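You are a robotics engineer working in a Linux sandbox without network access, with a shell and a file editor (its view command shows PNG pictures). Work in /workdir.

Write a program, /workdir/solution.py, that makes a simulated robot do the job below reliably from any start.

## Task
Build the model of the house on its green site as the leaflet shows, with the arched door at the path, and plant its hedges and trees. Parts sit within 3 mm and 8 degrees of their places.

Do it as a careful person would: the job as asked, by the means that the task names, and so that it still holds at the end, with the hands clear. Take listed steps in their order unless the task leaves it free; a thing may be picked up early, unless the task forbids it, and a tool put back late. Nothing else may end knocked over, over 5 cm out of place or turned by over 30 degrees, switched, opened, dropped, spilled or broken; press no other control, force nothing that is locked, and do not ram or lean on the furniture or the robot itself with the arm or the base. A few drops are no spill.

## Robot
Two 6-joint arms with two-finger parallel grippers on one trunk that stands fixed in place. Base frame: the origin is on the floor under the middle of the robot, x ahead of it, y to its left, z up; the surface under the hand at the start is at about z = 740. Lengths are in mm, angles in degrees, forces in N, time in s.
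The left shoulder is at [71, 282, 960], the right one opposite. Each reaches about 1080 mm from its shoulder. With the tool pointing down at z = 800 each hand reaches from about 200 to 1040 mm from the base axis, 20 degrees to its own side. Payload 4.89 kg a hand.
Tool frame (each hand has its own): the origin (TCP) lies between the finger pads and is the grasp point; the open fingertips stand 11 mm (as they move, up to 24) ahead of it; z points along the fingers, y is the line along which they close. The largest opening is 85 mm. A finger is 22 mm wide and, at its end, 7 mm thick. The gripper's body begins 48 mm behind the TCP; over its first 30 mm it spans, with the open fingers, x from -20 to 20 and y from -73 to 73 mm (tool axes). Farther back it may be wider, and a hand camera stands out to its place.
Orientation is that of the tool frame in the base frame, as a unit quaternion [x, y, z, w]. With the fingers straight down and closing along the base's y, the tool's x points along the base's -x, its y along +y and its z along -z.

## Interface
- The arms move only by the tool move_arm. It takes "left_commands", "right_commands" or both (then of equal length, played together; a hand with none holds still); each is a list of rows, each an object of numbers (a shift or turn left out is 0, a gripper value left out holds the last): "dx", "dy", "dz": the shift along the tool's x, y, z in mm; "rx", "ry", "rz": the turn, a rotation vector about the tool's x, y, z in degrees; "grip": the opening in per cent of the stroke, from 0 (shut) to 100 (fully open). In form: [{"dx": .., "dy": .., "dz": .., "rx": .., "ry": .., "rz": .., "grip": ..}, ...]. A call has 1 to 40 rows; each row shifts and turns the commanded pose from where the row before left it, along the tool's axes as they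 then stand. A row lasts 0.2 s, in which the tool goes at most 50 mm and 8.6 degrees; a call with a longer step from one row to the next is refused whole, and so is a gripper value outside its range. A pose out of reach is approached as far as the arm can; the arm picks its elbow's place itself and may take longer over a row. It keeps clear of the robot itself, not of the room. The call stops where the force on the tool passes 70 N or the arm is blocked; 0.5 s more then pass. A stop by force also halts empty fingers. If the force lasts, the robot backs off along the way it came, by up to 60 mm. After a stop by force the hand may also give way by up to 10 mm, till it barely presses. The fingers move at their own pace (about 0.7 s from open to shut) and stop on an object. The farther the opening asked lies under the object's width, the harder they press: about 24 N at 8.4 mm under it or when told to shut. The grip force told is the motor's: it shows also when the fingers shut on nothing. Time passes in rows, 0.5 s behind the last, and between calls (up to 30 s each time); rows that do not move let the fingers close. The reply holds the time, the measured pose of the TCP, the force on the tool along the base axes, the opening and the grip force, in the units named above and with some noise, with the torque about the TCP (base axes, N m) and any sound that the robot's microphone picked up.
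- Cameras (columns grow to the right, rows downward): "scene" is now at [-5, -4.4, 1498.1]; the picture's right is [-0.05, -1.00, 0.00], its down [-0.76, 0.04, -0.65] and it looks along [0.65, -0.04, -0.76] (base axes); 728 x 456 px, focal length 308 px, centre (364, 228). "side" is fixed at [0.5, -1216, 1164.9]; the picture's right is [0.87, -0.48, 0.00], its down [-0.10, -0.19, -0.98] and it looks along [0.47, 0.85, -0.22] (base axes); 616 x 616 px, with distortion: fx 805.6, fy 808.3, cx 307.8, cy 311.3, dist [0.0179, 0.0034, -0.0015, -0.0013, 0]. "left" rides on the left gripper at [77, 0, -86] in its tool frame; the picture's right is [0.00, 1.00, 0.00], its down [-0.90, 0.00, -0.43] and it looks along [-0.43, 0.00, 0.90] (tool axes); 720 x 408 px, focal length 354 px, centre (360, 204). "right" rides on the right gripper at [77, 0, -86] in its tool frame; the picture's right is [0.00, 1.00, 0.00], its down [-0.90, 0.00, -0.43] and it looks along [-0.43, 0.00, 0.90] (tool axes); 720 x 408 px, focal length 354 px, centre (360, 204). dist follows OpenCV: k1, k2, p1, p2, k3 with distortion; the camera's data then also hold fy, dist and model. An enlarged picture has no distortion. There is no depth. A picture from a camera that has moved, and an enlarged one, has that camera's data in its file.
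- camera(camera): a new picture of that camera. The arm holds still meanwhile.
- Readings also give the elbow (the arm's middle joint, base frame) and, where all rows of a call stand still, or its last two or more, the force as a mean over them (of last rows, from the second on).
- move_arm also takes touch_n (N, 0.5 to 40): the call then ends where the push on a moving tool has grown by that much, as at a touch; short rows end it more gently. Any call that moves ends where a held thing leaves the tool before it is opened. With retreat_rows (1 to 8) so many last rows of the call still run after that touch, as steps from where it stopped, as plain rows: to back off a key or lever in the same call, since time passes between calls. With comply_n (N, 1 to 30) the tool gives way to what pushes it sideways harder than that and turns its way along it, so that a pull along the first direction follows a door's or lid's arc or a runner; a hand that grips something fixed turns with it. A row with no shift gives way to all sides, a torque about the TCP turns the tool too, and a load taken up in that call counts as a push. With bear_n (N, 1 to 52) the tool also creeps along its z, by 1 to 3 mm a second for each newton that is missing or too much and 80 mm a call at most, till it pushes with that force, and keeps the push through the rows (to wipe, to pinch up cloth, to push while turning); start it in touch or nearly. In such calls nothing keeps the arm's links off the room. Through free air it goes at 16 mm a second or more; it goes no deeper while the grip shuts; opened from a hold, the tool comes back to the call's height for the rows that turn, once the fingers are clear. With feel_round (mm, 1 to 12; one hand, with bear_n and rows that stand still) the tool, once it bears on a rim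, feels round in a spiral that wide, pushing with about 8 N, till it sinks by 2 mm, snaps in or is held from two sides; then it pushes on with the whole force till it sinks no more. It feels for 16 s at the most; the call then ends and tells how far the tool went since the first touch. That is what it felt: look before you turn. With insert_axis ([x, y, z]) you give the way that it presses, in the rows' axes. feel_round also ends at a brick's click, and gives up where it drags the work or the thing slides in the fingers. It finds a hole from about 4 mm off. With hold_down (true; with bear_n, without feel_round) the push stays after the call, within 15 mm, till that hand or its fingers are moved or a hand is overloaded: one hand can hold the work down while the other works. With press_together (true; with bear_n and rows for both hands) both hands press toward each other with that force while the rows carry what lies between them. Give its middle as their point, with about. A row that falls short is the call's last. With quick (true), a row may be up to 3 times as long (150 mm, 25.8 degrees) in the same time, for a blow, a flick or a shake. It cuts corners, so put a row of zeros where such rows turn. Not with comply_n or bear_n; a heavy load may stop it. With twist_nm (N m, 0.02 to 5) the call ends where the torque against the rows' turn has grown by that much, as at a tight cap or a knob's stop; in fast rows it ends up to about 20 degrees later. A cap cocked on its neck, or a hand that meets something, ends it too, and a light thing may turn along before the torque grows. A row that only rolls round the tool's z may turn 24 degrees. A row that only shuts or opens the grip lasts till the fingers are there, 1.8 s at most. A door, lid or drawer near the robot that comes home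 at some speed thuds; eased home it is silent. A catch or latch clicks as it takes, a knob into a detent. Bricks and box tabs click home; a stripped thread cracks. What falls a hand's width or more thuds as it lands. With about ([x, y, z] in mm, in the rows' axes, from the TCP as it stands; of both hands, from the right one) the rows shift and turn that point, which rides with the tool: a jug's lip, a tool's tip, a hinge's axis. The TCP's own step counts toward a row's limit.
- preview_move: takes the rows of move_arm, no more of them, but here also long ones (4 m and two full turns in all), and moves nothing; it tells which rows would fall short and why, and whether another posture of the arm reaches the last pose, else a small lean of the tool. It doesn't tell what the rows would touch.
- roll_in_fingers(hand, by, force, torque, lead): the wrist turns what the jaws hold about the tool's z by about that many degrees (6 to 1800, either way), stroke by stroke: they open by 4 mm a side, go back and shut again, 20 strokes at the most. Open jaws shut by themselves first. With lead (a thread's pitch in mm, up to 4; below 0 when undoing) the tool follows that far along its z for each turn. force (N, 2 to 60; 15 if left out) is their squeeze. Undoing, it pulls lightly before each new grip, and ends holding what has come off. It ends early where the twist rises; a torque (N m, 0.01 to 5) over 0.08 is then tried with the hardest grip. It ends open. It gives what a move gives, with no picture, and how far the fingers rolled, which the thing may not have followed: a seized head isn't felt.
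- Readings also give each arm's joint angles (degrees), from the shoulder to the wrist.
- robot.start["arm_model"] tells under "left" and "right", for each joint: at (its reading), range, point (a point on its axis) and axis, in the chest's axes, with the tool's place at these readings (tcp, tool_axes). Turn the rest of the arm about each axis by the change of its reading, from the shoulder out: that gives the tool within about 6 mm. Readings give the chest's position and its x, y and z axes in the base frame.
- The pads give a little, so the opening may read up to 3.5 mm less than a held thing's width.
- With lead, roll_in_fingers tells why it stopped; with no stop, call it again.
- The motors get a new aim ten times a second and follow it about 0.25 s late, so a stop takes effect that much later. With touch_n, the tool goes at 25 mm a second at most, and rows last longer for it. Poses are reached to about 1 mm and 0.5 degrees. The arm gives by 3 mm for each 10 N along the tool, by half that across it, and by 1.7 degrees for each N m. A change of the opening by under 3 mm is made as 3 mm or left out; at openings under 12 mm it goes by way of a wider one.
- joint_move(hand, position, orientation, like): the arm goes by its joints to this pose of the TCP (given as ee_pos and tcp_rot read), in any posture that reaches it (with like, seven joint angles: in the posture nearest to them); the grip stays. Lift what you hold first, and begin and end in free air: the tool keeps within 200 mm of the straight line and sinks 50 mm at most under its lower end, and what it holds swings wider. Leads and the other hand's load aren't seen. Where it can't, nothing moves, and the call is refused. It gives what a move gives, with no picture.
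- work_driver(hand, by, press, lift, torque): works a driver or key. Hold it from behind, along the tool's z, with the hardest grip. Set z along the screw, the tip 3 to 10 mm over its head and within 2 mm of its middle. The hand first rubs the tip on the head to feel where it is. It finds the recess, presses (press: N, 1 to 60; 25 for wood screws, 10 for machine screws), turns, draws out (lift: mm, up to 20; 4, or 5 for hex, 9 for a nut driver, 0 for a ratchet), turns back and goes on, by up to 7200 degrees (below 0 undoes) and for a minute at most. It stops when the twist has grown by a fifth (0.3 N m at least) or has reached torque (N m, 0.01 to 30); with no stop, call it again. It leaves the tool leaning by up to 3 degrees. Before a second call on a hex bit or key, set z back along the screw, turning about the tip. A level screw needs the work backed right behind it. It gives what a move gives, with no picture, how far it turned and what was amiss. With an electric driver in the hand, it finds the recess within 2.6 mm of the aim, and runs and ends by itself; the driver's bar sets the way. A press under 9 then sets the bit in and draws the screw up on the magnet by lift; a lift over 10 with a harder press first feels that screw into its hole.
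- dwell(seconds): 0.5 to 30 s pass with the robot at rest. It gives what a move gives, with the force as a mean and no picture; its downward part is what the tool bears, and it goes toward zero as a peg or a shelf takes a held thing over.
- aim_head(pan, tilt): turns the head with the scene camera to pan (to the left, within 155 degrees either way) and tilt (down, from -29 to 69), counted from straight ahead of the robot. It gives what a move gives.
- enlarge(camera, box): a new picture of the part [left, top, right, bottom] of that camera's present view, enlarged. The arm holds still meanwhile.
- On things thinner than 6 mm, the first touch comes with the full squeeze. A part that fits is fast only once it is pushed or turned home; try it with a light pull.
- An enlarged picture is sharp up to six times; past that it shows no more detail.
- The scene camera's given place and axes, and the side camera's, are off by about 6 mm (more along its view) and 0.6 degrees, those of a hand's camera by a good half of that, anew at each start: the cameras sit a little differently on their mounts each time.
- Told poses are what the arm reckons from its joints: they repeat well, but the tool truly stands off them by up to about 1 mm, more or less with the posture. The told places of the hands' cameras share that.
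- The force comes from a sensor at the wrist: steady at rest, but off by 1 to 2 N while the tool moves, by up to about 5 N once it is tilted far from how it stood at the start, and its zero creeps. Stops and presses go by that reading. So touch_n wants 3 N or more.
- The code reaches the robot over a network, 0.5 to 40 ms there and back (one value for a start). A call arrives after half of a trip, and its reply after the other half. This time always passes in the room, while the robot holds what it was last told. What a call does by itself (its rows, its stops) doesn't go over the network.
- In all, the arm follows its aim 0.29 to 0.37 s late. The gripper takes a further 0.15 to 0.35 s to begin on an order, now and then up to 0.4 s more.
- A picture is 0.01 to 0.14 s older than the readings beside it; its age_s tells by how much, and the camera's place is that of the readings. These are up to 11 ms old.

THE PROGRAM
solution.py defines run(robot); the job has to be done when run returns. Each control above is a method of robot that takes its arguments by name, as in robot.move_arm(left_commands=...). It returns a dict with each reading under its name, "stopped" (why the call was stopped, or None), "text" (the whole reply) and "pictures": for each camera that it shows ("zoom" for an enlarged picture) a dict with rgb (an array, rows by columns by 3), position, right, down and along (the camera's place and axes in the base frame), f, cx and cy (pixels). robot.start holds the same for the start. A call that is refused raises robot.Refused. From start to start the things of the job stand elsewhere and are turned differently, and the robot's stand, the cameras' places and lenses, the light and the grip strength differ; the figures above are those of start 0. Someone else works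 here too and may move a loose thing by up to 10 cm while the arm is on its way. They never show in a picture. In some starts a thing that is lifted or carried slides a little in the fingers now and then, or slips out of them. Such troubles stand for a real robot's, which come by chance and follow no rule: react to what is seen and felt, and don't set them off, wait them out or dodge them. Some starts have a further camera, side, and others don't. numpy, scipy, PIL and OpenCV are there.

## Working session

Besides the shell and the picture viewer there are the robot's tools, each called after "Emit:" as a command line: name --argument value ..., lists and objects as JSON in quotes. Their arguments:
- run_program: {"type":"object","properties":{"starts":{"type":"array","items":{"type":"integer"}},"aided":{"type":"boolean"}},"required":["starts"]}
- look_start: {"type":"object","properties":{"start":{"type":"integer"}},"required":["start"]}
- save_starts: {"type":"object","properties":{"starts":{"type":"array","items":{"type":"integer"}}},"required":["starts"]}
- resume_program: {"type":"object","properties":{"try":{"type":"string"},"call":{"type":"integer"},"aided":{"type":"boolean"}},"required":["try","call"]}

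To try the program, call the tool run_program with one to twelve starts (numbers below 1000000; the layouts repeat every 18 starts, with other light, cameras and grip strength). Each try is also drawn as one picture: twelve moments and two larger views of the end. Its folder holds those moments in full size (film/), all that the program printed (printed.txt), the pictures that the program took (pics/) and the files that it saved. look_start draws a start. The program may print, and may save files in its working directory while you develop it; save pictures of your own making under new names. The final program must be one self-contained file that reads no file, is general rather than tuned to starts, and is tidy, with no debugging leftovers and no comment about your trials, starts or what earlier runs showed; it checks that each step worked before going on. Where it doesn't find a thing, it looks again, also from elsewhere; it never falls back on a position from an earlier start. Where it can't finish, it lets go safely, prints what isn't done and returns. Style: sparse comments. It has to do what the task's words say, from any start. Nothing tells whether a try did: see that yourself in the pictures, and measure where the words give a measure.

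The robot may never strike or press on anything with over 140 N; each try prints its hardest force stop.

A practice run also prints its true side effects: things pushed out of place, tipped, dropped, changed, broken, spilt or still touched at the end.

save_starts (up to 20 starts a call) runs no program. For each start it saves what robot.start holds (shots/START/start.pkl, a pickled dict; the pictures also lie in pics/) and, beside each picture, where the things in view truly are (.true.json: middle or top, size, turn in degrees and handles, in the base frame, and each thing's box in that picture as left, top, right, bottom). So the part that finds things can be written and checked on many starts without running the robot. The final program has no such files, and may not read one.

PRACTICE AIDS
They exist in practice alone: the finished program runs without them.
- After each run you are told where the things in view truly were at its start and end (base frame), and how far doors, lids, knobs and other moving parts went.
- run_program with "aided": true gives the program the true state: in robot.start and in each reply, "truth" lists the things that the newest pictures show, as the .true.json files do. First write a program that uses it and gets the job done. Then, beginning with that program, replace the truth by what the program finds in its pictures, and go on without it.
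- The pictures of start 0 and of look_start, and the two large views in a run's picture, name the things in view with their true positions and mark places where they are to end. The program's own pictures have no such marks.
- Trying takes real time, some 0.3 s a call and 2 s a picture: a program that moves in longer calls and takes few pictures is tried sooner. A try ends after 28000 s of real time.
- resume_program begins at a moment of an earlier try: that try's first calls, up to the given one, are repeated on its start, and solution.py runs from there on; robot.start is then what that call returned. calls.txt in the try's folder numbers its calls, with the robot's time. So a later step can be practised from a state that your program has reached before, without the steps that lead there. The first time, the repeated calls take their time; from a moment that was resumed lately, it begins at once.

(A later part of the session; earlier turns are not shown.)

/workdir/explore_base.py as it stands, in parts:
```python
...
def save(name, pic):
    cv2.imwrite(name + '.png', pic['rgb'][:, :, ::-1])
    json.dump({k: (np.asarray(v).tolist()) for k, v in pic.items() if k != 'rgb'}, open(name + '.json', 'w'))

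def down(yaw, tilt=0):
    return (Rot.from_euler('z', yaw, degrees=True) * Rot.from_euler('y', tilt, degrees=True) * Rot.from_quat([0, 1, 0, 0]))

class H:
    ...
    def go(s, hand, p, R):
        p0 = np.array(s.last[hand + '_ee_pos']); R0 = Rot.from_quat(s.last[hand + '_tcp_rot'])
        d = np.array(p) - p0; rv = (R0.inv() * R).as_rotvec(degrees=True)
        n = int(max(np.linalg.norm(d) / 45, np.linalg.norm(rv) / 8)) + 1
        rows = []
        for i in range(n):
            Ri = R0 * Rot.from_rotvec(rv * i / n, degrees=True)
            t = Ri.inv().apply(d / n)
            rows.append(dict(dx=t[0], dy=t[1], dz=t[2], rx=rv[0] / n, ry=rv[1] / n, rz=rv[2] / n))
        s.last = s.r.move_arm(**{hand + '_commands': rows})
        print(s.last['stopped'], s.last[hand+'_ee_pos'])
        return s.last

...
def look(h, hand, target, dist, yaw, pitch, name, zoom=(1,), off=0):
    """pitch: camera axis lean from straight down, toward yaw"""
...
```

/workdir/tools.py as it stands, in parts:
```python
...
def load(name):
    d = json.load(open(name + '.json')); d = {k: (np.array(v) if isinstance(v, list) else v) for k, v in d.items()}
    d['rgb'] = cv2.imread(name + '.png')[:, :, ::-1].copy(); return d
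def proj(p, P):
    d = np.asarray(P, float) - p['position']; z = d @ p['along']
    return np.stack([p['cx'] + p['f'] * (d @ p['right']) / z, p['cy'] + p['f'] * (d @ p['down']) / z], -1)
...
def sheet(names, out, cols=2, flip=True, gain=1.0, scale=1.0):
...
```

View /workdir/v/b.png

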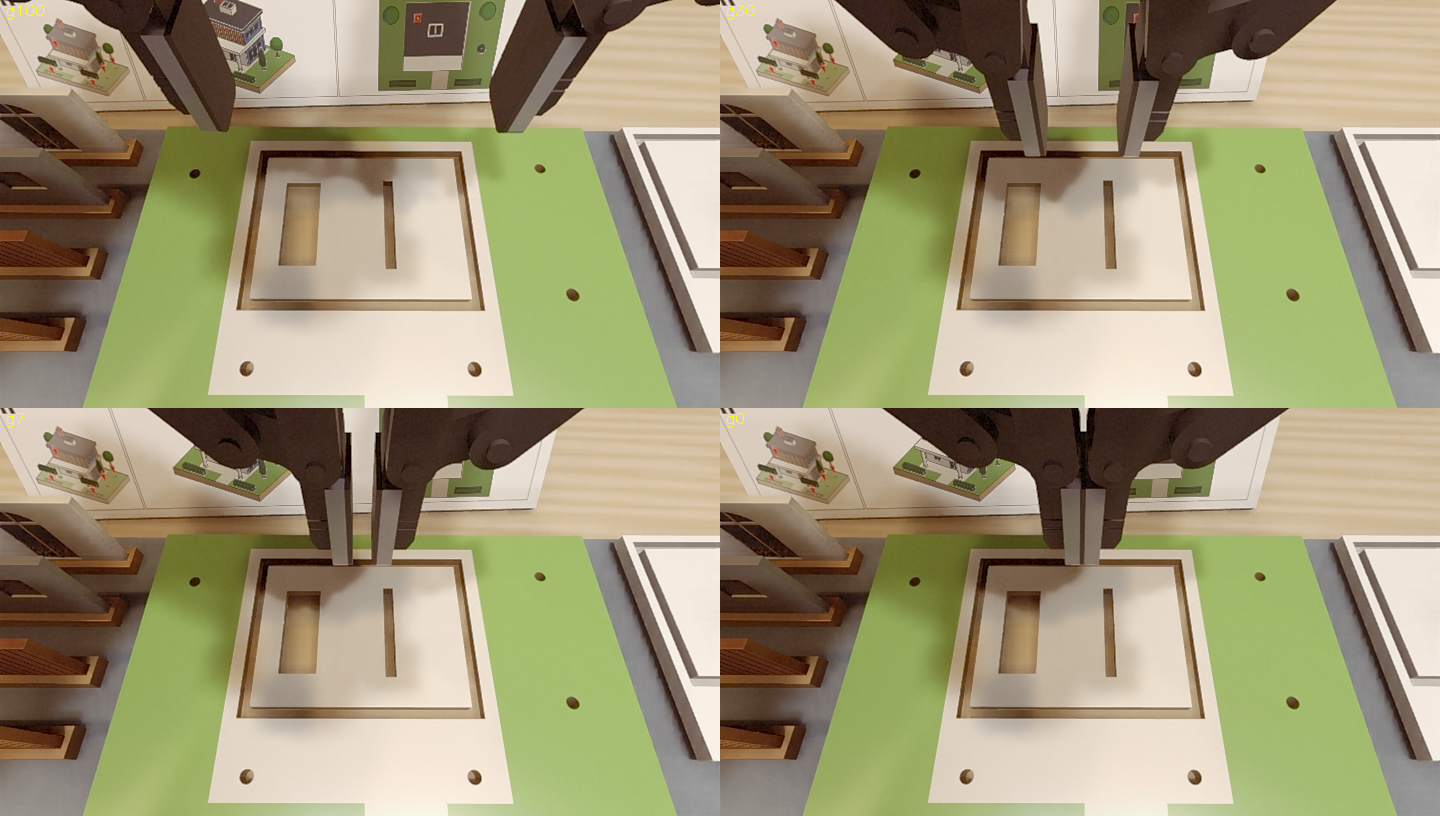

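```bash
cd /workdir; python3 - <<'EOF'
s=open('explore_base.py').read()
s=s.replace("print(s.last['stopped'], s.last[hand+'_ee_pos'])","""
        if np.linalg.norm(np.array(s.last[hand+'_ee_pos'])-p)>3: print('SHORT', p, s.last[hand+'_ee_pos'], s.last['stopped'], s.last['text'].split('\\n')[0])""")
open('explore_base.py','w').write(s)
EOF
cp explore_base.py solution.py; cat >> solution.py <<'EOF'
def run(robot):
    h = H(robot)
    h.go('left', [500, 450, 1050], down(0))
    S = [675, -55, 774]
    for k, (yaw, pitch, d) in enumerate([(0, 0, 280), (0, 25, 260), (0, 45, 280), (45, 35, 260), (90, 25, 260), (135, 15, 280), (-45, 25, 260), (-90, 15, 260), (-135, 10, 280)]):
        look(h, 'right', S, d, yaw, pitch, f'Rsite{k}', (1, 2))
    for k, (yaw, pitch, d) in enumerate([(-90, 20, 280), (0, 20, 280), (0, 55, 260), (70, 50, 260)]):
        look(h, 'right', [703, -322, 775], d, yaw, pitch, f'Rcanopy{k}', (1.5,))
        look(h, 'right', [530, -322, 775], d, yaw, pitch, f'Rroof{k}', (1.7,))
    for k, (yaw, pitch, d) in enumerate([(-90, 60, 250), (-45, 50, 250), (0, 35, 250)]):
        look(h, 'right', [615, -490, 795], d, yaw, pitch, f'Rtrees{k}', (2,))
        look(h, 'right', [765, -440, 765], d, yaw, pitch-20, f'Rlying{k}', (4,))
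    for k, (yaw, pitch, d) in enumerate([(0, 30, 250), (60, 40, 250), (90, 20, 250)]):
        look(h, 'right', [490, -90, 765], d, yaw, pitch, f'Rhedge{k}', (1.5,))
    h.go('right', [600, -250, 1050], down(0))
    h.go('right', [500, -450, 1050], down(0))
    for k, box in enumerate([[300, 165, 421, 241], [200, 165, 321, 241], [190, 215, 311, 291], [405, 165, 526, 241], [405, 200, 526, 276]]):
        save(f'Ssite{k}', robot.enlarge(camera='scene', box=box)['pictures']['zoom'])
    for k, (yaw, pitch, d) in enumerate([(0, 15, 280), (0, 45, 280), (-45, 35, 260), (-90, 25, 260), (45, 35, 260)]):
        look(h, 'left', S, d, yaw, pitch, f'Lsite{k}', (1, 2))
    for k, (yaw, pitch, d) in enumerate([(0, 15, 280), (0, 45, 280), (-45, 35, 280), (-90, 35, 280), (-135, 15, 280)]):
        look(h, 'left', [690, 192, 790], d, yaw, pitch, f'Lwalls{k}', (1.5,))
        look(h, 'left', [670, 334, 790], d, yaw, pitch, f'Lshort{k}', (1.5,))
    for k, (yaw, pitch, d) in enumerate([(-135, 45, 250), (-90, 50, 250), (-45, 30, 250), (0, 30, 250), (60, 40, 250)]):
        look(h, 'left', [490, 334, 790], d, yaw, pitch, f'Lcols{k}', (2.5,))
        look(h, 'left', [565, 235, 775], d, yaw, pitch, f'Lchim{k}', (4,))
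EOF
mkdir -p src; cat > src/a_core.py <<'EOF'
"""Builds the house model: finds each part by fitting its 3D shape to pictures, then sets it in by sight and touch."""
import itertools

import cv2
import numpy as np
from scipy.spatial import ConvexHull, cKDTree
from scipy.spatial.transform import Rotation

X, Y, Z = np.eye(3)


# ---------------------------------------------------------------- poses

def unit(v):
    v = np.asarray(v, float)
    return v / np.maximum(np.linalg.norm(v, axis=-1, keepdims=True), 1e-12)


def shift(*v):
    T = np.eye(4)
    T[:3, 3] = v[0] if len(v) == 1 else v
    return T


def turn(axis, degrees):
    T = np.eye(4)
    T[:3, :3] = Rotation.from_rotvec(unit(axis) * degrees, degrees=True).as_matrix()
    return T


def inv(T):
    out = np.eye(4)
    out[:3, :3] = T[:3, :3].T
    out[:3, 3] = -T[:3, :3].T @ T[:3, 3]
    return out


def apply(T, points):
    return np.asarray(points, float) @ T[:3, :3].T + T[:3, 3]


def twist(T):
    """Shift in mm and rotation vector in degrees."""
    return np.r_[T[:3, 3], Rotation.from_matrix(T[:3, :3]).as_rotvec(degrees=True)]


def untwist(v):
    T = shift(v[:3])
    T[:3, :3] = Rotation.from_rotvec(v[3:], degrees=True).as_matrix()
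    return T


def gap(A, B):
    v = twist(inv(A) @ B)
    return np.linalg.norm(v[:3]), np.linalg.norm(v[3:])


def angle(a, b):
    return np.degrees(np.arccos(np.clip(unit(a) @ unit(b), -1, 1)))


def align(a, b):
    """The smallest rotation that takes direction a to b."""
    axis = np.cross(a, b)
    return turn(axis if np.linalg.norm(axis) > 1e-9 else np.cross(a, [0.3, 0.5, 0.8]), angle(a, b))


def heading(v):
    return np.degrees(np.arctan2(v[1], v[0]))


def placed(T, point):
    out = T.copy()
    out[:3, 3] = point
    return out


class Frame:
    """A pose that a fit may adjust, given relative to its parent."""

    def __init__(self, T=None, parent=None):
        self.T = np.eye(4) if T is None else T.copy()
        self.parent = parent

    @property
    def world(self):
        return self.T if self.parent is None else self.parent.world @ self.T

    def chain(self):
        return [self] + (self.parent.chain() if self.parent else [])


# ---------------------------------------------------------------- shapes

def hull_planes(points):
    return np.unique(ConvexHull(points).equations.round(5), axis=0)


def corners(x, y, z):
    return np.array(list(itertools.product(x, y, z)), float)


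def span(middle, size):
    return middle - size / 2, middle + size / 2


class Shape:
    """Convex solids that hide things, edge points to fit, and coloured surface points."""

    def __init__(self):
        self.solids = []
        self.edges = np.zeros((0, 14))  # point, direction, two face normals, sharp, number
        self.skin = np.zeros((0, 6))  # point, normal
        self.paint = np.zeros(0, 'U8')

    def solid(self, points):
        points = np.asarray(points, float)
        middle = (points.min(0) + points.max(0)) / 2
        self.solids.append((hull_planes(points), middle, np.linalg.norm(points - middle, axis=1).max(), points))
        return self

    def edge(self, a, b, n1, n2=None, sharp=True, trim=1.0, joined=False):
        a, b = np.asarray(a, float), np.asarray(b, float)
        length = np.linalg.norm(b - a)
        trim = min(trim, length / 3)
        count = max(1, int(round(length - 2 * trim)))
        at = (trim + (np.arange(count) + 0.5) * (length - 2 * trim) / count) / length
        number = self.edges[-1, 13] + (not joined) if len(self.edges) else 0
        rest = np.r_[unit(b - a), unit(n1), unit(n1 if n2 is None else n2), sharp, number]
        self.edges = np.vstack([self.edges, np.c_[a + at[:, None] * (b - a), np.tile(rest, (count, 1))]])
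        return self

    def outline(self, points, normal, closed=True):
        points = list(points)
        for a, b in zip(points, points[1:] + points[:1] * closed):
            self.edge(a, b, normal)
        return self

    def rect(self, x, y, z):
        return self.outline([(x[0], y[0], z), (x[1], y[0], z), (x[1], y[1], z), (x[0], y[1], z)], Z)

    def ring(self, x, y, z, r, n1=Z, side=None):
        for k in range(24):
            a, b, m = (np.array([np.cos(t), np.sin(t), 0]) for t in (np.array([0, 1, 0.5]) + k) * np.pi / 12)
            n2 = None if side is None else m * side[0] + Z * side[1]
            self.edge((x, y, z) + a * r * 1.005, (x, y, z) + b * r * 1.005, n1, n2, trim=0, joined=k > 0)
        return self

    def dots(self, points, normals, colour):
        points = np.reshape(points, (-1, 3))
        if colour:
            self.skin = np.vstack([self.skin, np.c_[points, np.broadcast_to(normals, points.shape)]])
            self.paint = np.r_[self.paint, [colour] * len(points)]
        return self

    def patch(self, x, y, z, normal, colour):
        def spread(lo, hi):
            count = int(np.clip((hi - lo) // 6, 1, 7))
            return lo + (np.arange(count) + 0.5) * (hi - lo) / count
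        return self.dots(corners(spread(*x), spread(*y), spread(*z)), normal, colour)

    def box(self, x, y, z, colour=None, foot=True):
        limits = np.array([x, y, z], float)
        self.solid(corners(x, y, z))
        for k in range(3):
            i, j = (k + 1) % 3, (k + 2) % 3
            for si, sj in itertools.product((0, 1), repeat=2):
                a = limits[:, 0].copy()
                a[i], a[j] = limits[i, si], limits[j, sj]
                b = a.copy()
                b[k] = limits[k, 1]
                if foot or b[2] > limits[2, 0]:
                    self.edge(a, b, np.eye(3)[i] * (2 * si - 1), np.eye(3)[j] * (2 * sj - 1))
            for side in (0, 1):
                face = limits.copy()
                face[k] = limits[k, side]
                self.patch(*face, np.eye(3)[k] * (2 * side - 1), colour)
        return self

    def lathe(self, profile, colour=None, rims=(True, True)):
        """A convex body of revolution about z from (z, radius) pairs."""
        t = np.arange(36) * np.pi / 18
        out = np.c_[np.cos(t), np.sin(t), 0 * t]
        self.solid([d * r + Z * z for z, r in profile for d in out[::3]])
        for (z0, r0), (z1, r1) in zip(profile, profile[1:]):
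            normals = unit((out + np.roll(out, 1, 0)) / 2 * (z1 - z0) + Z * (r0 - r1))
            for k, d in enumerate(out):
                self.edge(d * r0 + Z * z0, d * r1 + Z * z1, normals[k], normals[(k + 1) % 36], False, 0.6, k > 0)
            count = max(1, int((z1 - z0) // 8))
            for f in (np.arange(count) + 0.5) / count:
                self.dots(out[::4] * (r0 + f * (r1 - r0)) + Z * (z0 + f * (z1 - z0)), normals[::4], colour)
        for wanted, (z, r), normal in zip(rims, (profile[0], profile[-1]), (-Z, Z)):
            if wanted:
                self.ring(0, 0, z, r, normal, (1, 0))
                self.dots((0, 0, z), normal, colour)
        return self

    @property
    def hull(self):
        return np.vstack([solid[3] for solid in self.solids])


class Body(Frame):
    """A shape at a pose; a body with a ball adds that sphere's outline to its edges."""

    def __init__(self, shape, T=None, parent=None):
        super().__init__(T, parent)
        self.shape = shape


def hidden(points, eye, bodies, skip=0.7):
    """Which of the points are hidden from the eye by the bodies."""
    out = np.zeros(len(points), bool)
    ways = eye - points
    far = np.linalg.norm(ways, axis=1)
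    ways = ways / far[:, None]
    for body in bodies:
        W = body.world
        p, d = apply(inv(W), points), ways @ W[:3, :3]
        for planes, middle, radius, _ in body.shape.solids:
            to = middle - p
            along = (to * d).sum(1)
            near = np.flatnonzero(((to * to).sum(1) - along ** 2 < radius ** 2) & (along > -radius) & ~out)
            if len(near):
                height = p[near] @ planes[:, :3].T + planes[:, 3] + 0.15
                rate = d[near] @ planes[:, :3].T
                t = -height / np.where(np.abs(rate) < 1e-9, 1e-9, rate)
                enter = np.maximum(np.where(rate <= -1e-9, t, -np.inf).max(1), skip)
                leave = np.minimum(np.where(rate > -1e-9, t, np.inf).min(1), far[near])
                out[near[leave > enter]] = True
    return out


# ---------------------------------------------------------------- pictures

class View:
    """One picture; its camera is the told pose, then a slack of its own, then the mount's correction."""

    def __init__(self, picture, mount, covers=()):
        axes = np.c_[picture['right'], picture['down'], picture['along']]
        self.told = shift(picture['position'])
        self.told[:3, :3] = Rotation.from_matrix(axes).as_matrix()
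        self.slack = Frame(self.told)
        self.mount = mount
        self.f, self.centre = float(picture['f']), np.array([picture['cx'], picture['cy']], float)
        self.rgb = np.asarray(picture['rgb'])[:, :, :3]
        self.size = np.array(self.rgb.shape[1::-1])
        self.covers = list(covers)
        self.cache = {}

    @property
    def world(self):
        return self.slack.T @ self.mount.T

    @property
    def eye(self):
        return self.world[:3, 3]

    def project(self, points):
        q = apply(inv(self.world), points)
        return self.centre + self.f * q[..., :2] / np.maximum(q[..., 2:], 1.0)

    def inside(self, uv, margin=2):
        return ((uv > margin) & (uv < self.size - margin)).all(-1)

    def rays(self, uv):
        q = (np.asarray(uv, float) - self.centre) / self.f
        return np.concatenate([q, np.ones_like(q[..., :1])], -1) @ self.world[:3, :3].T

    def ground(self, uv, z):
        rays = self.rays(uv)
        return self.eye + rays * (z - self.eye[2]) / np.minimum(rays[..., 2:], -1e-6)

    def cached(self, key, make):
        if key not in self.cache:
            self.cache[key] = make()
        return self.cache[key]

    @property
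    def smooth(self):
        return self.cached('smooth', lambda: cv2.GaussianBlur(self.rgb.astype(np.float32), (0, 0), 0.7))

    @property
    def grain(self):
        def measure():
            step = (self.smooth[:, 2:] - self.smooth[:, :-2])[::3, ::3] / 2
            return max(0.4, float(np.median(np.linalg.norm(step, axis=-1))))
        return self.cached('grain', measure)

    def sample(self, image, uv):
        flat = (uv.reshape(-1, 2) - 0.5).astype(np.float32)
        flat = np.pad(flat, ((0, -len(flat) % 1024), (0, 0))).reshape(-1, 1024, 2)
        got = cv2.remap(image, flat, None, cv2.INTER_LINEAR, borderMode=cv2.BORDER_REPLICATE)
        return got.reshape(-1, *image.shape[2:])[:uv.size // 2].reshape(uv.shape[:-1] + image.shape[2:])

    def outline(self, body, others=(), spacing=5.0, apart=2.5):
        """The body's visible edge points: in its own frame, in the picture, their normals there, and edge numbers."""
        W, e = body.world, body.shape.edges
        to_eye = apply(inv(W), self.eye) - e[:, :3]
        first, second = (to_eye * e[:, 6:9]).sum(1) > 0, (to_eye * e[:, 9:12]).sum(1) > 0
        e = e[np.where(e[:, 12] > 0, first | second, first ^ second)]
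        e = np.vstack([e, self.horizon(body)])
        uv = self.project(apply(W, e[:, :3]))
        keep = self.inside(uv, 4)
        e, uv = e[keep], uv[keep]
        along = unit(self.project(apply(W, e[:, :3] + 0.1 * e[:, 3:6])) - uv)
        cell = np.floor(uv / min(spacing, 2.5)).astype(np.int64)
        keep = np.unique(e[:, 13].astype(np.int64) * 1000000 + cell[:, 0] * 1000 + cell[:, 1], return_index=True)[1]
        covers = [body] + [b for b in list(others) + self.covers if b is not body]
        keep = keep[~hidden(apply(W, e[keep, :3]), self.eye, covers)]
        e, uv, along = e[keep], uv[keep], along[keep]
        keep = np.ones(len(e), bool)
        if apart and len(e):
            i, j = cKDTree(uv).query_pairs(apart + 1.5, output_type='ndarray').T
            across = np.abs(along[i, 0] * (uv[j] - uv[i])[:, 1] - along[i, 1] * (uv[j] - uv[i])[:, 0])
            crowded = (e[i, 13] != e[j, 13]) & (np.abs((along[i] * along[j]).sum(1)) > 0.9) & (across > 0.6) & (across < apart)
            keep[i[crowded]] = keep[j[crowded]] = False
        e, uv, along = e[keep], uv[keep], along[keep]
        cell = np.floor(uv / spacing).astype(np.int64)
        keep = np.unique(e[:, 13].astype(np.int64) * 1000000 + cell[:, 0] * 1000 + cell[:, 1], return_index=True)[1]
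        return e[keep, :3], uv[keep], along[keep] @ [[0, 1], [-1, 0]], e[keep, 13]

    def horizon(self, body):
        if not hasattr(body.shape, 'ball'):
            return np.zeros((0, 14))
        middle, radius = body.shape.ball
        to_eye = apply(inv(body.world), self.eye) - middle
        far = np.linalg.norm(to_eye)
        a = unit(np.cross(to_eye, [0.3, 0.5, 0.8]))
        b = np.cross(unit(to_eye), a)
        t = np.linspace(0, 2 * np.pi, 90, endpoint=False)[:, None]
        points = middle + to_eye * (radius / far) ** 2 + (a * np.cos(t) + b * np.sin(t)) * radius * np.sqrt(max(0, 1 - (radius / far) ** 2))
        return np.c_[points, b * np.cos(t) - a * np.sin(t), np.zeros((90, 7)), np.full(90, 9999)]

    def steps(self, uv, normals, reach, count=3):
        """Offsets along the normals to the strongest colour steps near each point, and their strengths."""
        s = np.arange(-int(reach) - 2, int(reach) + 3)
        along = normals @ [[0, -1], [1, 0]]
        grid = uv[:, None, None] + s[:, None, None] * normals[:, None, None] + np.array([-1.8, -0.6, 0.6, 1.8])[:, None] * along[:, None, None]
        profile = self.sample(self.smooth, grid).mean(2)
        slope = np.linalg.norm(profile[:, 2:] - profile[:, :-2], axis=-1) / 2
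        left, mid, right = slope[:, :-2], slope[:, 1:-1], slope[:, 2:]
        peak = np.where((mid >= left) & (mid > right) & (mid > 1.7 * self.grain), mid, 0)
        peak[peak < 0.15 * peak.max(1, keepdims=True)] = 0
        offset = s[2:-2] + 0.5 * (left - right) / np.minimum(left - 2 * mid + right, -1e-6)
        best = np.argsort(-peak, 1)[:, :count]
        strength = np.take_along_axis(peak, best, 1) / self.grain
        return np.where(strength > 0, np.take_along_axis(offset, best, 1), 1e3), strength


class Result:
    def __init__(self):
        self.seen = {}  # (view, body): points looked for, points found
        self.spread = {}  # frame: covariance of its twist

    def share(self, body=None, view=None):
        rows = [n for (v, b), n in self.seen.items() if body in (None, b) and view in (None, v)]
        return sum(n[1] for n in rows) / max(1, sum(n[0] for n in rows))

    def found(self, body=None, view=None):
        return sum(n[1] for (v, b), n in self.seen.items() if body in (None, b) and view in (None, v))


def fit(pairs, free, others=(), reaches=(8, 4, 2.5), spacing=5.0):
    """Moves the free frames till the edges of each (view, body) pair lie on the picture's.

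    free maps a frame to how far its twist may stray: six deviations, or a 6 x 6 information matrix.
    """
    frames = list(free)
    starts = [f.T.copy() for f in frames]
    stiffness = [np.diag(np.asarray(s, float) ** -2) if np.ndim(s) == 1 else s for s in free.values()]
    size = 6 * len(frames)
    H = np.eye(size)
    result = Result()
    for reach in reaches:
        marks = []
        for view, body in pairs:
            points, uv, normals, _ = view.outline(body, others, spacing)
            if len(points):
                marks.append((view, body, points, uv, normals) + view.steps(uv, normals, reach + 1))
        for round_ in range(6):
            scale = max(0.7, reach * 0.6 * 0.75 ** round_)
            H, g = np.zeros((size, size)), np.zeros(size)
            for view, body, points, uv, normals, offsets, strength in marks:
                P, C = apply(body.world, points), view.world
                q = apply(inv(C), P)
                misses = ((view.project(P) - uv) * normals).sum(1)[:, None] - offsets
                like = np.minimum(strength / 6, 1) * (strength / np.maximum(strength[:, :1], 1e-6)) ** 0.3 / (1 + (misses / scale) ** 2) ** 2
                pick = like.argmax(1)[:, None]
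                miss, weight = np.take_along_axis(misses, pick, 1)[:, 0], np.take_along_axis(like, pick, 1)[:, 0]
                pull = np.c_[normals, -(normals * q[:, :2]).sum(1) / q[:, 2]] * (view.f / q[:, 2:]) @ C[:3, :3].T
                J = np.zeros((len(P), size))
                links = [(f, f.world, 1) for f in body.chain()] + [(view.slack, view.slack.T, -1), (view.mount, C, -1)]
                for frame, W, sign in links:
                    if frame in free:
                        local = sign * pull @ W[:3, :3]
                        k = 6 * frames.index(frame)
                        J[:, k:k + 6] += np.c_[local, np.radians(np.cross(apply(inv(W), P), local))]
                H += J.T @ (J * weight[:, None])
                g += J.T @ (weight * np.clip(miss, -50, 50))
                result.seen[view, body] = len(P), int((np.abs(misses).min(1) < 1.3).sum())
            for k, (frame, start, K) in enumerate(zip(frames, starts, stiffness)):
                H[6 * k:6 * k + 6, 6 * k:6 * k + 6] += K
                g[6 * k:6 * k + 6] += K @ twist(inv(start) @ frame.T)
            if frames:
                for frame, step in zip(frames, np.linalg.solve(H, -g).reshape(-1, 6)):
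                    frame.T = frame.T @ untwist(step)
    covariance = np.linalg.inv(H) if frames else H
    result.spread = {f: covariance[6 * k:6 * k + 6, 6 * k:6 * k + 6] for k, f in enumerate(frames)}
    return result
EOF
```

```text
(no output)
```

Emit:
run_program --starts '[1]' --aided true

```text
start 1: the program ran to its end; ended at 163 s after 175 calls; force stops 0; side effects: none; picture: runs/007_start1/film.png
truly, at the start (base frame, mm): arched wall middle [763.0, 192.0, 788.0], turned -90.0 degrees; stone wall middle [720.0, 192.0, 788.0], turned -90.0 degrees; long slatted wall middle [677.0, 192.0, 782.0], turned -90.0 degrees; long slatted wall middle [634.0, 192.0, 782.0], turned -90.0 degrees; short white wall middle [763.0, 334.0, 788.0], turned -90.0 degrees; tall glazed wall middle [720.0, 334.0, 788.0], turned -90.0 degrees; short slatted wall middle [677.0, 334.0, 782.0], turned -90.0 degrees; low glazed wall middle [634.0, 334.0, 782.0], turned -90.0 degrees; partition middle [591.0, 334.0, 784.0], turned -90.0 degrees; staircase middle [456.0, 336.0, 779.0], turned -136.0 degrees; porch column middle [515.0, 356.0, 790.0], turned -90.0 degrees; porch column middle [515.0, 304.0, 790.0], turned -90.0 degrees; canopy floor middle [703.0, -322.0, 777.0], turned -90.0 degrees; flat roof middle [530.0, -322.0, 768.0], turned -90.0 degrees; chimney middle [565.0, 235.0, 774.0], turned -90.0 degrees; hedge middle [481.0, -30.0, 764.0], turned 6.0 degrees
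truly, at the end (base frame, mm): arched wall middle [763.0, 192.0, 788.0], turned -90.0 degrees; stone wall middle [720.0, 192.0, 788.0], turned -90.0 degrees; long slatted wall middle [677.0, 192.0, 782.0], turned -90.0 degrees; long slatted wall middle [634.0, 192.0, 782.0], turned -90.0 degrees; short white wall middle [763.0, 334.0, 788.0], turned -90.0 degrees; tall glazed wall middle [720.0, 334.0, 788.0], turned -90.0 degrees; short slatted wall middle [677.0, 334.0, 782.0], turned -90.0 degrees; low glazed wall middle [634.0, 334.0, 782.0], turned -90.0 degrees; partition middle [591.0, 334.0, 784.0], turned -90.0 degrees; staircase middle [456.0, 336.0, 779.0], turned -136.0 degrees; porch column middle [515.0, 356.0, 790.0], turned -90.0 degrees; porch column middle [515.0, 304.0, 790.0], turned -90.0 degrees; canopy floor middle [703.0, -322.0, 777.0], turned -90.0 degrees; flat roof middle [530.0, -322.0, 768.0], turned -90.0 degrees; chimney middle [565.0, 235.0, 774.0], turned -90.0 degrees; hedge middle [481.0, -30.0, 764.0], turned 6.0 degrees
```

```bash
cd /workdir; cat > dimfit.py <<'EOF'
import sys; sys.path.insert(0,'src')
import a_core
from a_core import *
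from tools import load
from scipy.optimize import least_squares
_edge = Shape.edge
def edge(self, a, b, *args, **k):
    _edge(self, a, b, *args, **k)
    self.__dict__.setdefault('segs', []).append(np.r_[a, b, self.edges[-1, 13]]); return self
Shape.edge = edge
class Light(Shape):
    def __init__(s): s.segs=[]; s.n=-1
    def solid(s,p): return s
    def dots(s,*a): return s
    def patch(s,*a): return s
    def edge(s,a,b,*args,**k): s.segs.append(np.r_[a,b,0]); return s
def fingers(width=85.3):
    s = Shape(); tip = 11+np.sqrt(57.5**2-(37-(85.4-width)/2)**2)-44
    for k in (-1,1):
        s.solid(corners((-12.5,12.5),(k*(width/2-1),k*(width/2+9)),(tip-39,tip+1.5)))
        s.solid(np.r_[corners((-15,15),(k*(width/2+3),k*(width/2+16)),(tip-7,)),corners((-21,21),(k*(width/2-1),k*(width/2+22)),(tip-40,)),corners((-21,21),(k*10,k*70),(-60,))])
    return s
TOOL_CAM = shift(77,0,-86); TOOL_CAM[:3,:3]=np.c_[[0,1,0],[-0.90259,0,-0.43051],[-0.43051,0,0.90259]]
FS=fingers()
def mkview(name, mount):
    v = View(load(name), mount); v.name=name
    if '/S' not in name: v.covers=[Body(FS, v.told@inv(TOOL_CAM))]
    return v
def draw(view, bodies, others=(), gain=1.3):
    im = (255*(view.rgb[:,:,::-1]/255.)**(1/gain)).astype(np.uint8); im=cv2.resize(im,None,fx=2,fy=2,interpolation=cv2.INTER_CUBIC)
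    for b in bodies:
        p,uv,n,_=view.outline(b,others,4)
        if not len(p): continue
        off,st=view.steps(uv,n,3)
        for q,o in zip(uv,np.abs(off).min(1)):
            cv2.circle(im,(int(q[0]*2*8-4),int(q[1]*2*8-4)),10,(255,255,0) if o<1.3 else (0,0,255),-1,cv2.LINE_AA,3)
    return im if '/S' in getattr(view,'name','') else im[::-1,::-1].copy()
def mosaic(ims,out,cols=2,scale=0.5):
    ims=[cv2.resize(i,(int(1440*scale),int(816*scale)),interpolation=cv2.INTER_AREA) for i in ims]
    while len(ims)%cols: ims.append(ims[0]*0)
    cv2.imwrite(out,np.vstack([np.hstack(ims[i:i+cols]) for i in range(0,len(ims),cols)]))
def dimfit(mk, P, vary, body, views, free, others=(), reaches=(6,3,2), spacing=8):
    frames=list(free); starts=[f.T.copy() for f in frames]
    for reach in reaches:
        body.shape=mk(Shape(),P); segs=np.array(body.shape.segs); obs=[]
        for v in views:
            p,uv,n,num=v.outline(body,others,spacing)
            k=num<9999; p,uv,n,num=p[k],uv[k],n[k],num[k]
            if not len(p): continue
            off,st=v.steps(uv,n,reach)
            j=np.argmax(st**.5/(1+(off/reach*1.5)**2),1); o=off[np.arange(len(p)),j]; k=np.abs(o)<reach
            p,uv,n,num,o=p[k],uv[k],n[k],num[k],o[k]
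            a,d=segs[:,:3],segs[:,3:6]-segs[:,:3]
            f=np.clip(((p[:,None]-a)*d).sum(-1)/(d*d).sum(-1),0,1)
            e=np.linalg.norm(a+f[...,None]*d-p[:,None],axis=-1); i=e.argmin(1)
            obs.append((v,i,f[np.arange(len(p)),i][:,None],uv+o[:,None]*n,n))
        x0=np.r_[[P[k] for k in vary],np.concatenate([twist(inv(s)@f.T) for s,f in zip(starts,frames)])]
        memo={}
        def res(x):
            key=tuple(x[:len(vary)])
            if key not in memo: memo[key]=np.array(mk(Light(),{**P,**dict(zip(vary,key))}).segs)
            s=memo[key]; t=x[len(vary):].reshape(-1,6)
            for f,T,w in zip(frames,starts,t): f.T=T@untwist(w)
            r=[((v.project(apply(body.world,s[i,:3]*(1-f)+s[i,3:6]*f))-q)*n).sum(1) for v,i,f,q,n in obs]
            r=np.concatenate(r); r=np.sign(r)*0.7*np.sqrt(np.log1p((r/0.7)**2))
            return np.r_[r,np.concatenate([w/np.array(free[f]) for f,w in zip(frames,t)]),(x[:len(vary)]-x0[:len(vary)])/5]
        sol=least_squares(res,x0,max_nfev=12,x_scale='jac'); r=res(sol.x)
        P={**P,**dict(zip(vary,sol.x))}
    sd=np.sqrt(np.diag(np.linalg.inv(sol.jac.T@sol.jac)))
    body.shape=mk(Shape(),P)
    print('n',len(r),'rms',r.std().round(3),' '.join(f'{k}={P[k]:.2f}({s:.2f})' for k,s in zip(vary,sd)))
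    print('pose',twist(body.world).round(2))
    return P
EOF
cat > fit_site.py <<'EOF'
from dimfit import *
import pickle
np.set_printoptions(suppress=True,linewidth=200)
R='runs/007_start1/'
P=dict(x0=-145,x1=75,y0=-160,y1=140,gox=54,goy=70.5,gix=47,giy=63.5,px0=-96,px1=62,py0=-78,py1=78,wy0=-45,wy1=-3,
 sx0=-28.5,sx1=28.5,sy0=26.5,sy1=49.5,tx0=-30.5,tx1=30.5,ty0=-21.5,ty1=-14.5,hx0=-134.5,hx1=-117.5,hl0=38.5,hl1=109.5,hr0=-136.5,hr1=-65.5,
 cx=-84,cl=60,cr=-60,ax=35,ay=112,bx=40,by=-122,dx=-45,dy=-122,r=3.8,r2=3.8,h=22)
def mk(s,p):
    globals().update(p)
    s.box((x0,x1),(y0,y1),(-h,0))
    s.rect((-gox,gox),(-goy,goy),0).rect((-gix,gix),(-giy,giy),0).rect((sx0,sx1),(sy0,sy1),0).rect((tx0,tx1),(ty0,ty1),0)
    s.rect((hx0,hx1),(hl0,hl1),0).rect((hx0,hx1),(hr0,hr1),0)
    s.outline([(x0,wy0,0),(px0,wy0,0),(px0,py0,0),(px1,py0,0),(px1,py1,0),(px0,py1,0),(px0,wy1,0),(x0,wy1,0)],Z,False)
    for x,y,q in [(cx,cl,r),(cx,cr,r),(ax,ay,r2),(bx,by,r2),(dx,dy,r2)]: s.ring(x,y,0,q)
    return s
if __name__=='__main__':
    mR,mL,mS=Frame(),Frame(),Frame()
    vR=[mkview(R+f'Rsite{k}_{z}',mR) for k in range(9) for z in (1,2)]
    vL=[mkview(R+f'Lsite{k}_{z}',mL) for k in range(5) for z in (1,2)]
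    vS=[mkview(R+'Ssite0',mS)]
    site=Body(mk(Shape(),P),shift(695,-48,774))
    for vs,m in ((vR,mR),(vL,mL)):
        r=fit([(v,site) for v in vs[::2]],{site:[10,10,10,1,1,3],m:[5,5,5,.6,.6,.6]},reaches=(16,12,8,5,3))
        print(r.share(),twist(site.T).round(2),twist(m.T).round(2))
    r=fit([(v,site) for v in vS],{mS:[8,8,8,.8,.8,.8]},reaches=(30,20,12,8,5,3)); print(r.share(),twist(mS.T).round(2))
    vs=vR+vL
    for a,b in zip(vs[::2],vs[1::2]): b.slack=a.slack
    free={site:[10,10,10,1,1,3],mR:[5,5,5,.6,.6,.6],mL:[5,5,5,.6,.6,.6],mS:[8,8,8,.8,.8,.8]}
    for v in vs[::2]: free[v.slack]=[.4,.4,.4,.05,.05,.05]
    P=dimfit(mk,P,list(P),site,vs+vS,free,spacing=12)
    for m in (mR,mL,mS): print(twist(m.T).round(2))
    for v in vs[::2]: print(v.name[-9:],twist(inv(v.told)@v.slack.T).round(2))
    pickle.dump((mR.T,mL.T,mS.T,site.T,P),open('cal7.pkl','wb'))
    mosaic([draw(v,[site]) for v in (vR[0],vR[5],vL[7],vS[0])],'v/a.png')
EOF
time python3 fit_site.py
```

```text
0.9261181121818631 [699.14 -50.41 773.12  -0.1   -0.07   0.34] [-1.31  2.57 -7.27 -0.1  -0.21  0.05]
0.9341659610499576 [699.24 -50.33 774.75  -0.17  -0.04  -0.03] [ 0.73 -3.64  4.16 -0.64 -0.07 -0.17]
0.5003734129947722 [ 16.33 -21.33   3.74  -1.6   -0.97   0.67]
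n 12686 rms 0.214 x0=-144.78(0.73) x1=74.85(0.38) y0=-159.63(0.81) y1=139.85(0.71) gox=54.10(0.27) goy=70.06(0.35) gix=47.71(0.24) giy=63.66(0.32) px0=-96.03(0.49) px1=62.21(0.32) py0=-78.10(0.40) py1=77.95(0.40) wy0=-44.17(0.23) wy1=-1.96(0.04) sx0=-28.22(0.15) sx1=28.16(0.15) sy0=26.63(0.14) sy1=49.17(0.25) tx0=-30.12(0.17) tx1=30.07(0.17) ty0=-21.18(0.11) ty1=-14.76(0.08) hx0=-135.04(0.68) hx1=-118.56(0.60) hl0=39.56(0.21) hl1=110.04(0.57) hr0=-134.86(0.69) hr1=-64.59(0.33) cx=-83.85(0.43) cl=59.87(0.31) cr=-59.90(0.31) ax=34.94(0.23) ay=111.75(0.58) bx=39.90(0.27) by=-121.78(0.63) dx=-44.93(0.24) dy=-121.80(0.62) r=3.57(0.04) r2=3.52(0.05) h=21.43(0.22)
pose [699.23 -50.42 773.22  -0.11   0.03   0.05]
[-1.04  2.57 -7.24 -0.11 -0.27  0.37]
[ 0.6  -4.41  5.85 -0.65 -0.05 -0.19]
[ 12.45 -18.71   4.71  -1.53  -0.75   0.79]
/Rsite0_1 [ 0.11 -0.09  0.03 -0.01  0.01  0.  ]
/Rsite1_1 [ 0.07  0.15  0.17 -0.01  0.    0.01]
/Rsite2_1 [-0.26  0.24  0.1   0.01  0.   -0.01]
/Rsite3_1 [-0.01  0.14 -0.08 -0.01 -0.02 -0.02]
/Rsite4_1 [ 0.29  0.12 -0.2   0.01  0.    0.01]
/Rsite5_1 [-0.12  0.04 -0.26 -0.   -0.    0.01]
/Rsite6_1 [ 0.07 -0.21  0.15  0.    0.01  0.01]
/Rsite7_1 [-0.13 -0.26  0.21  0.01 -0.   -0.01]
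/Rsite8_1 [-0.02 -0.13 -0.11  0.   -0.   -0.  ]
/Lsite0_1 [-0.01  0.2   0.16 -0.    0.    0.  ]
/Lsite1_1 [-0.03 -0.26 -0.15  0.01  0.02  0.01]
/Lsite2_1 [ 0.02 -0.15  0.03  0.02 -0.    0.  ]
/Lsite3_1 [ 0.08  0.25  0.3  -0.01 -0.02 -0.02]
/Lsite4_1 [-0.07 -0.05 -0.33 -0.01  0.    0.01]
real	0m19.947s
user	0m26.994s
sys	0m0.459s
```

View /workdir/v/a.png

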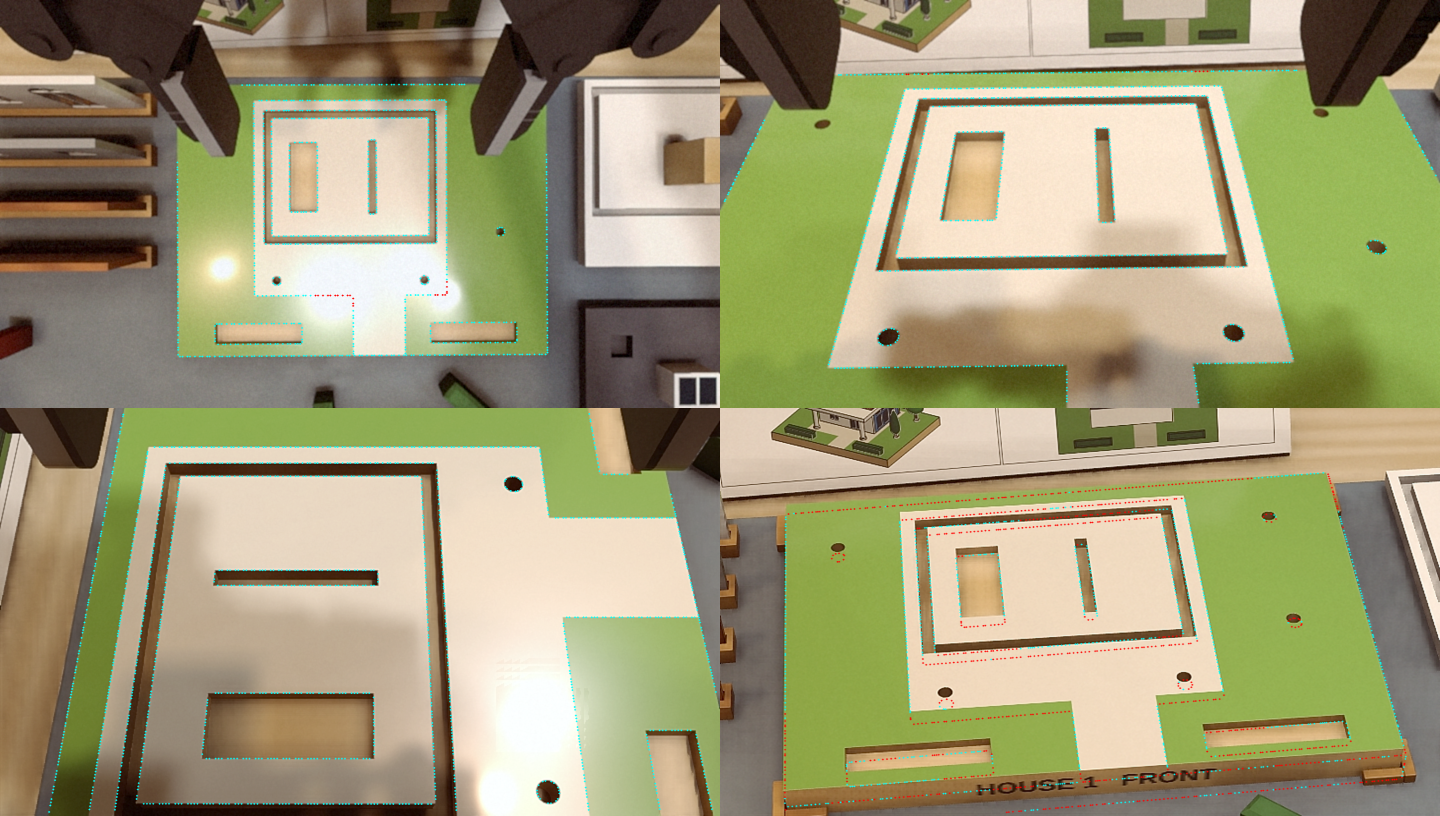

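```bash
cd /workdir; python3 -c "
from tools import *
R='runs/007_start1/'
sheet([R+n for n in ['Rtrees0_2','Rlying2_4','Rlying0_4','Lcols1_2.5','Lchim1_4','Rhedge1_1.5']],'v/b.png',gain=1.5)
"
```

```text
(no output)
```

View /workdir/v/b.png

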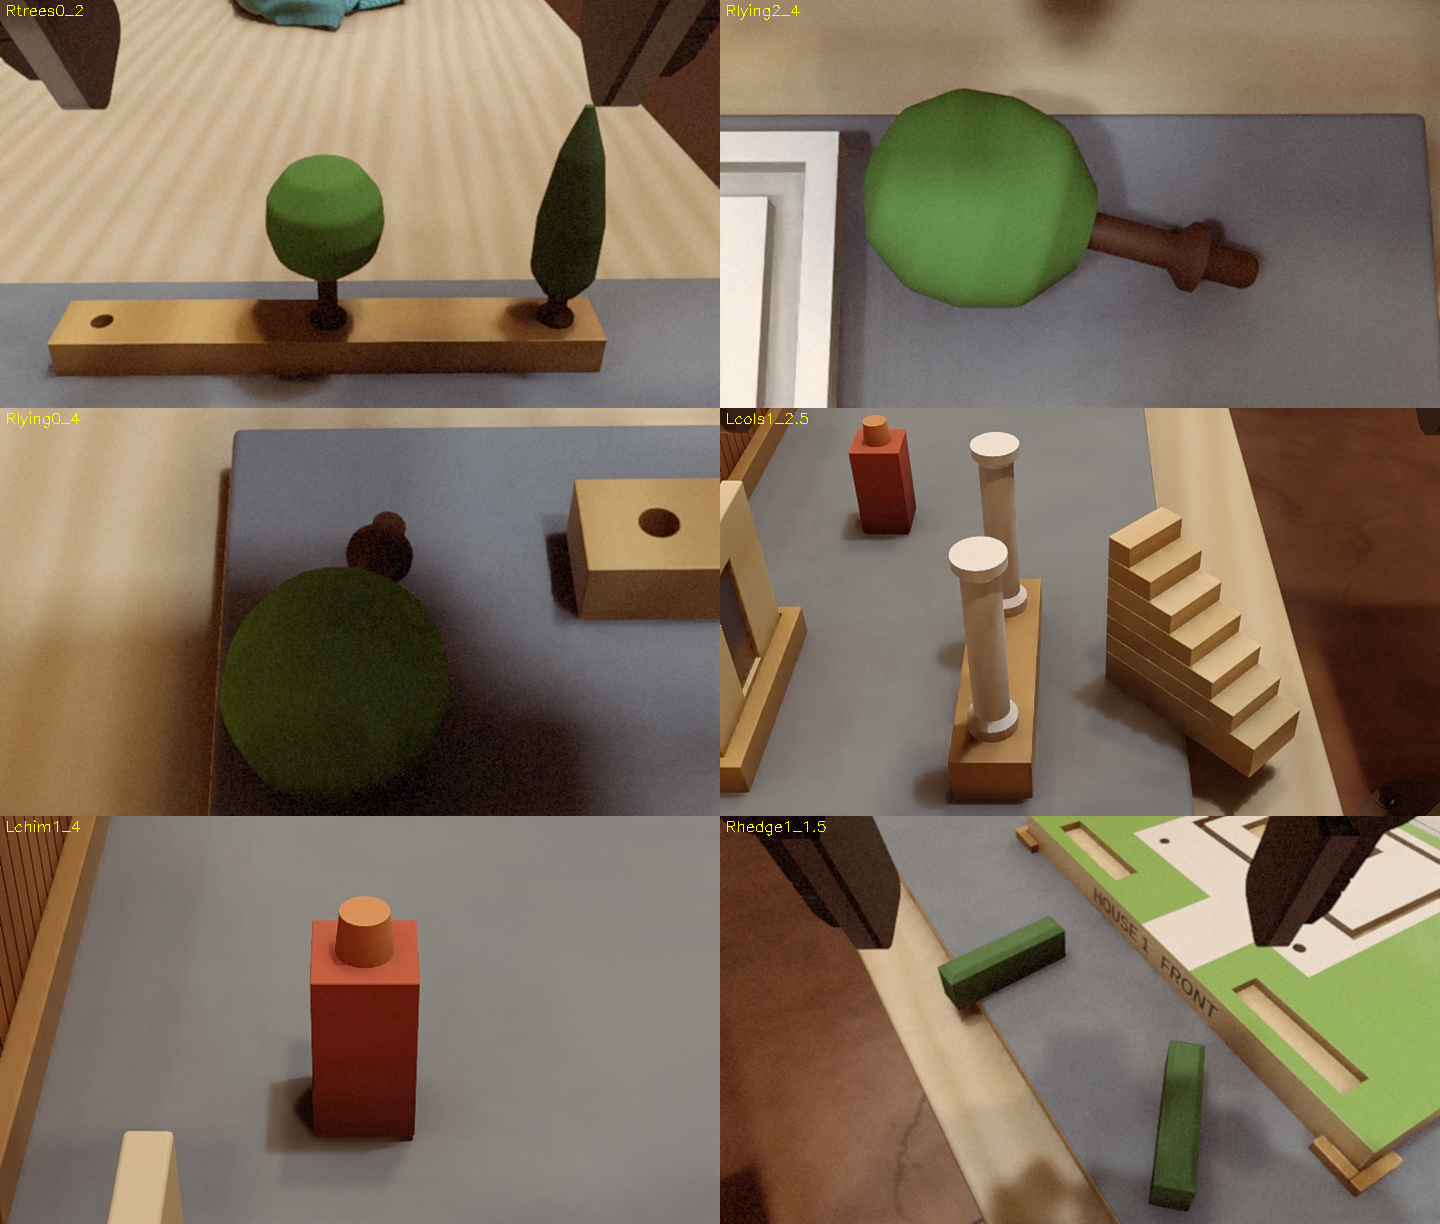

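```bash
cd /workdir; cat > fit2.py <<'EOF'
from dimfit import *
import pickle, fit_site
np.set_printoptions(suppress=True,linewidth=200)
R='runs/007_start1/'
SITE=dict(x0=-145,x1=75,y0=-160,y1=140,gox=54.25,goy=70.25,gix=47.75,giy=63.75,px0=-96.1,px1=62.2,py0=-78.15,py1=78.15,wy0=-44.2,wy1=-1.9,
 sx0=-28.25,sx1=28.25,sy0=26.75,sy1=49.25,tx0=-30.25,tx1=30.25,ty0=-21.25,ty1=-14.75,hx0=-135.25,hx1=-118.75,hl0=39.75,hl1=110.25,hr0=-135.25,hr1=-64.75,
 cx=-84,cl=60,cr=-60,ax=35,ay=112,bx=40,by=-122,dx=-45,dy=-122,r=3.6,r2=3.6,h=22)
def plane(v,o,a,b,ra,rb,s=6):
    u=ra[0]+(np.arange(int((ra[1]-ra[0])*s))+.5)/s; w=rb[1]-(np.arange(int((rb[1]-rb[0])*s))+.5)/s
    P=np.array(o)+u[None,:,None]*unit(a)+w[:,None,None]*unit(b)
    im=v.sample(v.rgb,v.project(P))[:,:,::-1]; im=(255*(im/255.)**.6).astype(np.uint8).copy()
    for k in range(int(np.ceil(rb[0]/5))*5,int(rb[1]),5):
        r=int((rb[1]-k)*s); cv2.line(im,(0,r),(6,r),(0,255,255)); cv2.putText(im,str(k),(8,r+4),0,.4,(0,255,255))
    for k in range(int(np.ceil(ra[0]/5))*5,int(ra[1]),5):
        c=int((k-ra[0])*s); cv2.line(im,(c,0),(c,6),(0,255,255)); cv2.putText(im,str(k),(c-8,18),0,.35,(0,255,255))
    return im
if __name__=='__main__':
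    a,b,c,s,_=pickle.load(open('cal7.pkl','rb'))
    mR,mL=Frame(a),Frame(b)
    vs=[mkview(R+f'Rsite{k}_{z}',mR) for k in range(9) for z in (1,2)]+[mkview(R+f'Lsite{k}_{z}',mL) for k in range(5) for z in (1,2)]
    for a,b in zip(vs[::2],vs[1::2]): b.slack=a.slack
    site=Body(fit_site.mk(Shape(),SITE),s)
    free={site:[10,10,10,1,1,3],mR:[5,5,5,.6,.6,.6],mL:[5,5,5,.6,.6,.6]}
    for v in vs[::2]: free[v.slack]=[.4,.4,.4,.05,.05,.05]
    dimfit(fit_site.mk,SITE,['r','r2','h','gix','giy','px0','px1','py0','py1','wy0','wy1'],site,vs,free,spacing=12,reaches=(3,2))
    print(twist(mR.T).round(2),twist(mL.T).round(2))
    pickle.dump((mR.T,mL.T,site.T),open('cal7b.pkl','wb'))
    def tri(obs):
        A=np.zeros((3,3));B=np.zeros(3)
        for v,uv in obs:
            d=unit(v.rays(uv)); M=np.eye(3)-np.outer(d,d); A+=M;B+=M@v.eye
        return np.linalg.solve(A,B)
    v=mkview(R+'Rtrees0_2',mR)
    for uv in [(102,321),(328,317),(556,315),(50,344),(606,342),(72,302),(590,298)]: print(v.ground([720-uv[0],408-uv[1]],766).round(1))
    l2,l0=mkview(R+'Rlying2_4',mR),mkview(R+'Rlying0_4',mR)
    c=tri([(l2,[720-260,408-198]),(l0,[720-335,408-272])]); t=tri([(l2,[720-536,408-272]),(l0,[720-390,408-115])]); print(c,t)
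    ax=unit(c-t)
    ims=[plane(l2,t,np.cross(ax,l2.eye-t),ax,(-30,30),(-5,100))]
    for uv in [(328,317),(556,315)]:
        o=v.ground([720-uv[0],408-uv[1]],766); ims.append(plane(v,o,np.cross(Z,v.eye-o),Z,(-30,30),(-15,90)))
    v=mkview(R+'Lcols1_2.5',mL); o=np.array([515,356,756.]); ims.append(plane(v,o,np.cross(Z,v.eye-o),Z,(-30,30),(-15,90)))
    cv2.imwrite('v/a.png',np.hstack(ims))
EOF
python3 fit2.py
```

```text
n 12343 rms 0.202 r=3.58(0.03) r2=3.53(0.05) h=21.61(0.21) gix=47.82(0.02) giy=63.80(0.02) px0=-96.22(0.02) px1=62.36(0.02) py0=-78.26(0.02) py1=78.10(0.02) wy0=-44.23(0.04) wy1=-1.95(0.04)
pose [699.3  -50.41 773.    -0.09   0.06   0.03]
[-1.01  2.46 -7.6  -0.12 -0.27  0.39] [ 0.65 -4.5   5.54 -0.65 -0.06 -0.17]
[ 704.7 -466.   766. ]
[ 624.6 -467.4  766. ]
[ 543.3 -467.6  766. ]
[ 718.6 -454.   766. ]
[ 529.9 -453.   766. ]
[ 719.2 -477.1  766. ]
[ 528.3 -477.4  766. ]
[ 766.52709029 -424.91223033  770.41906998] [ 755.81016472 -475.2335139   756.68309567]
```

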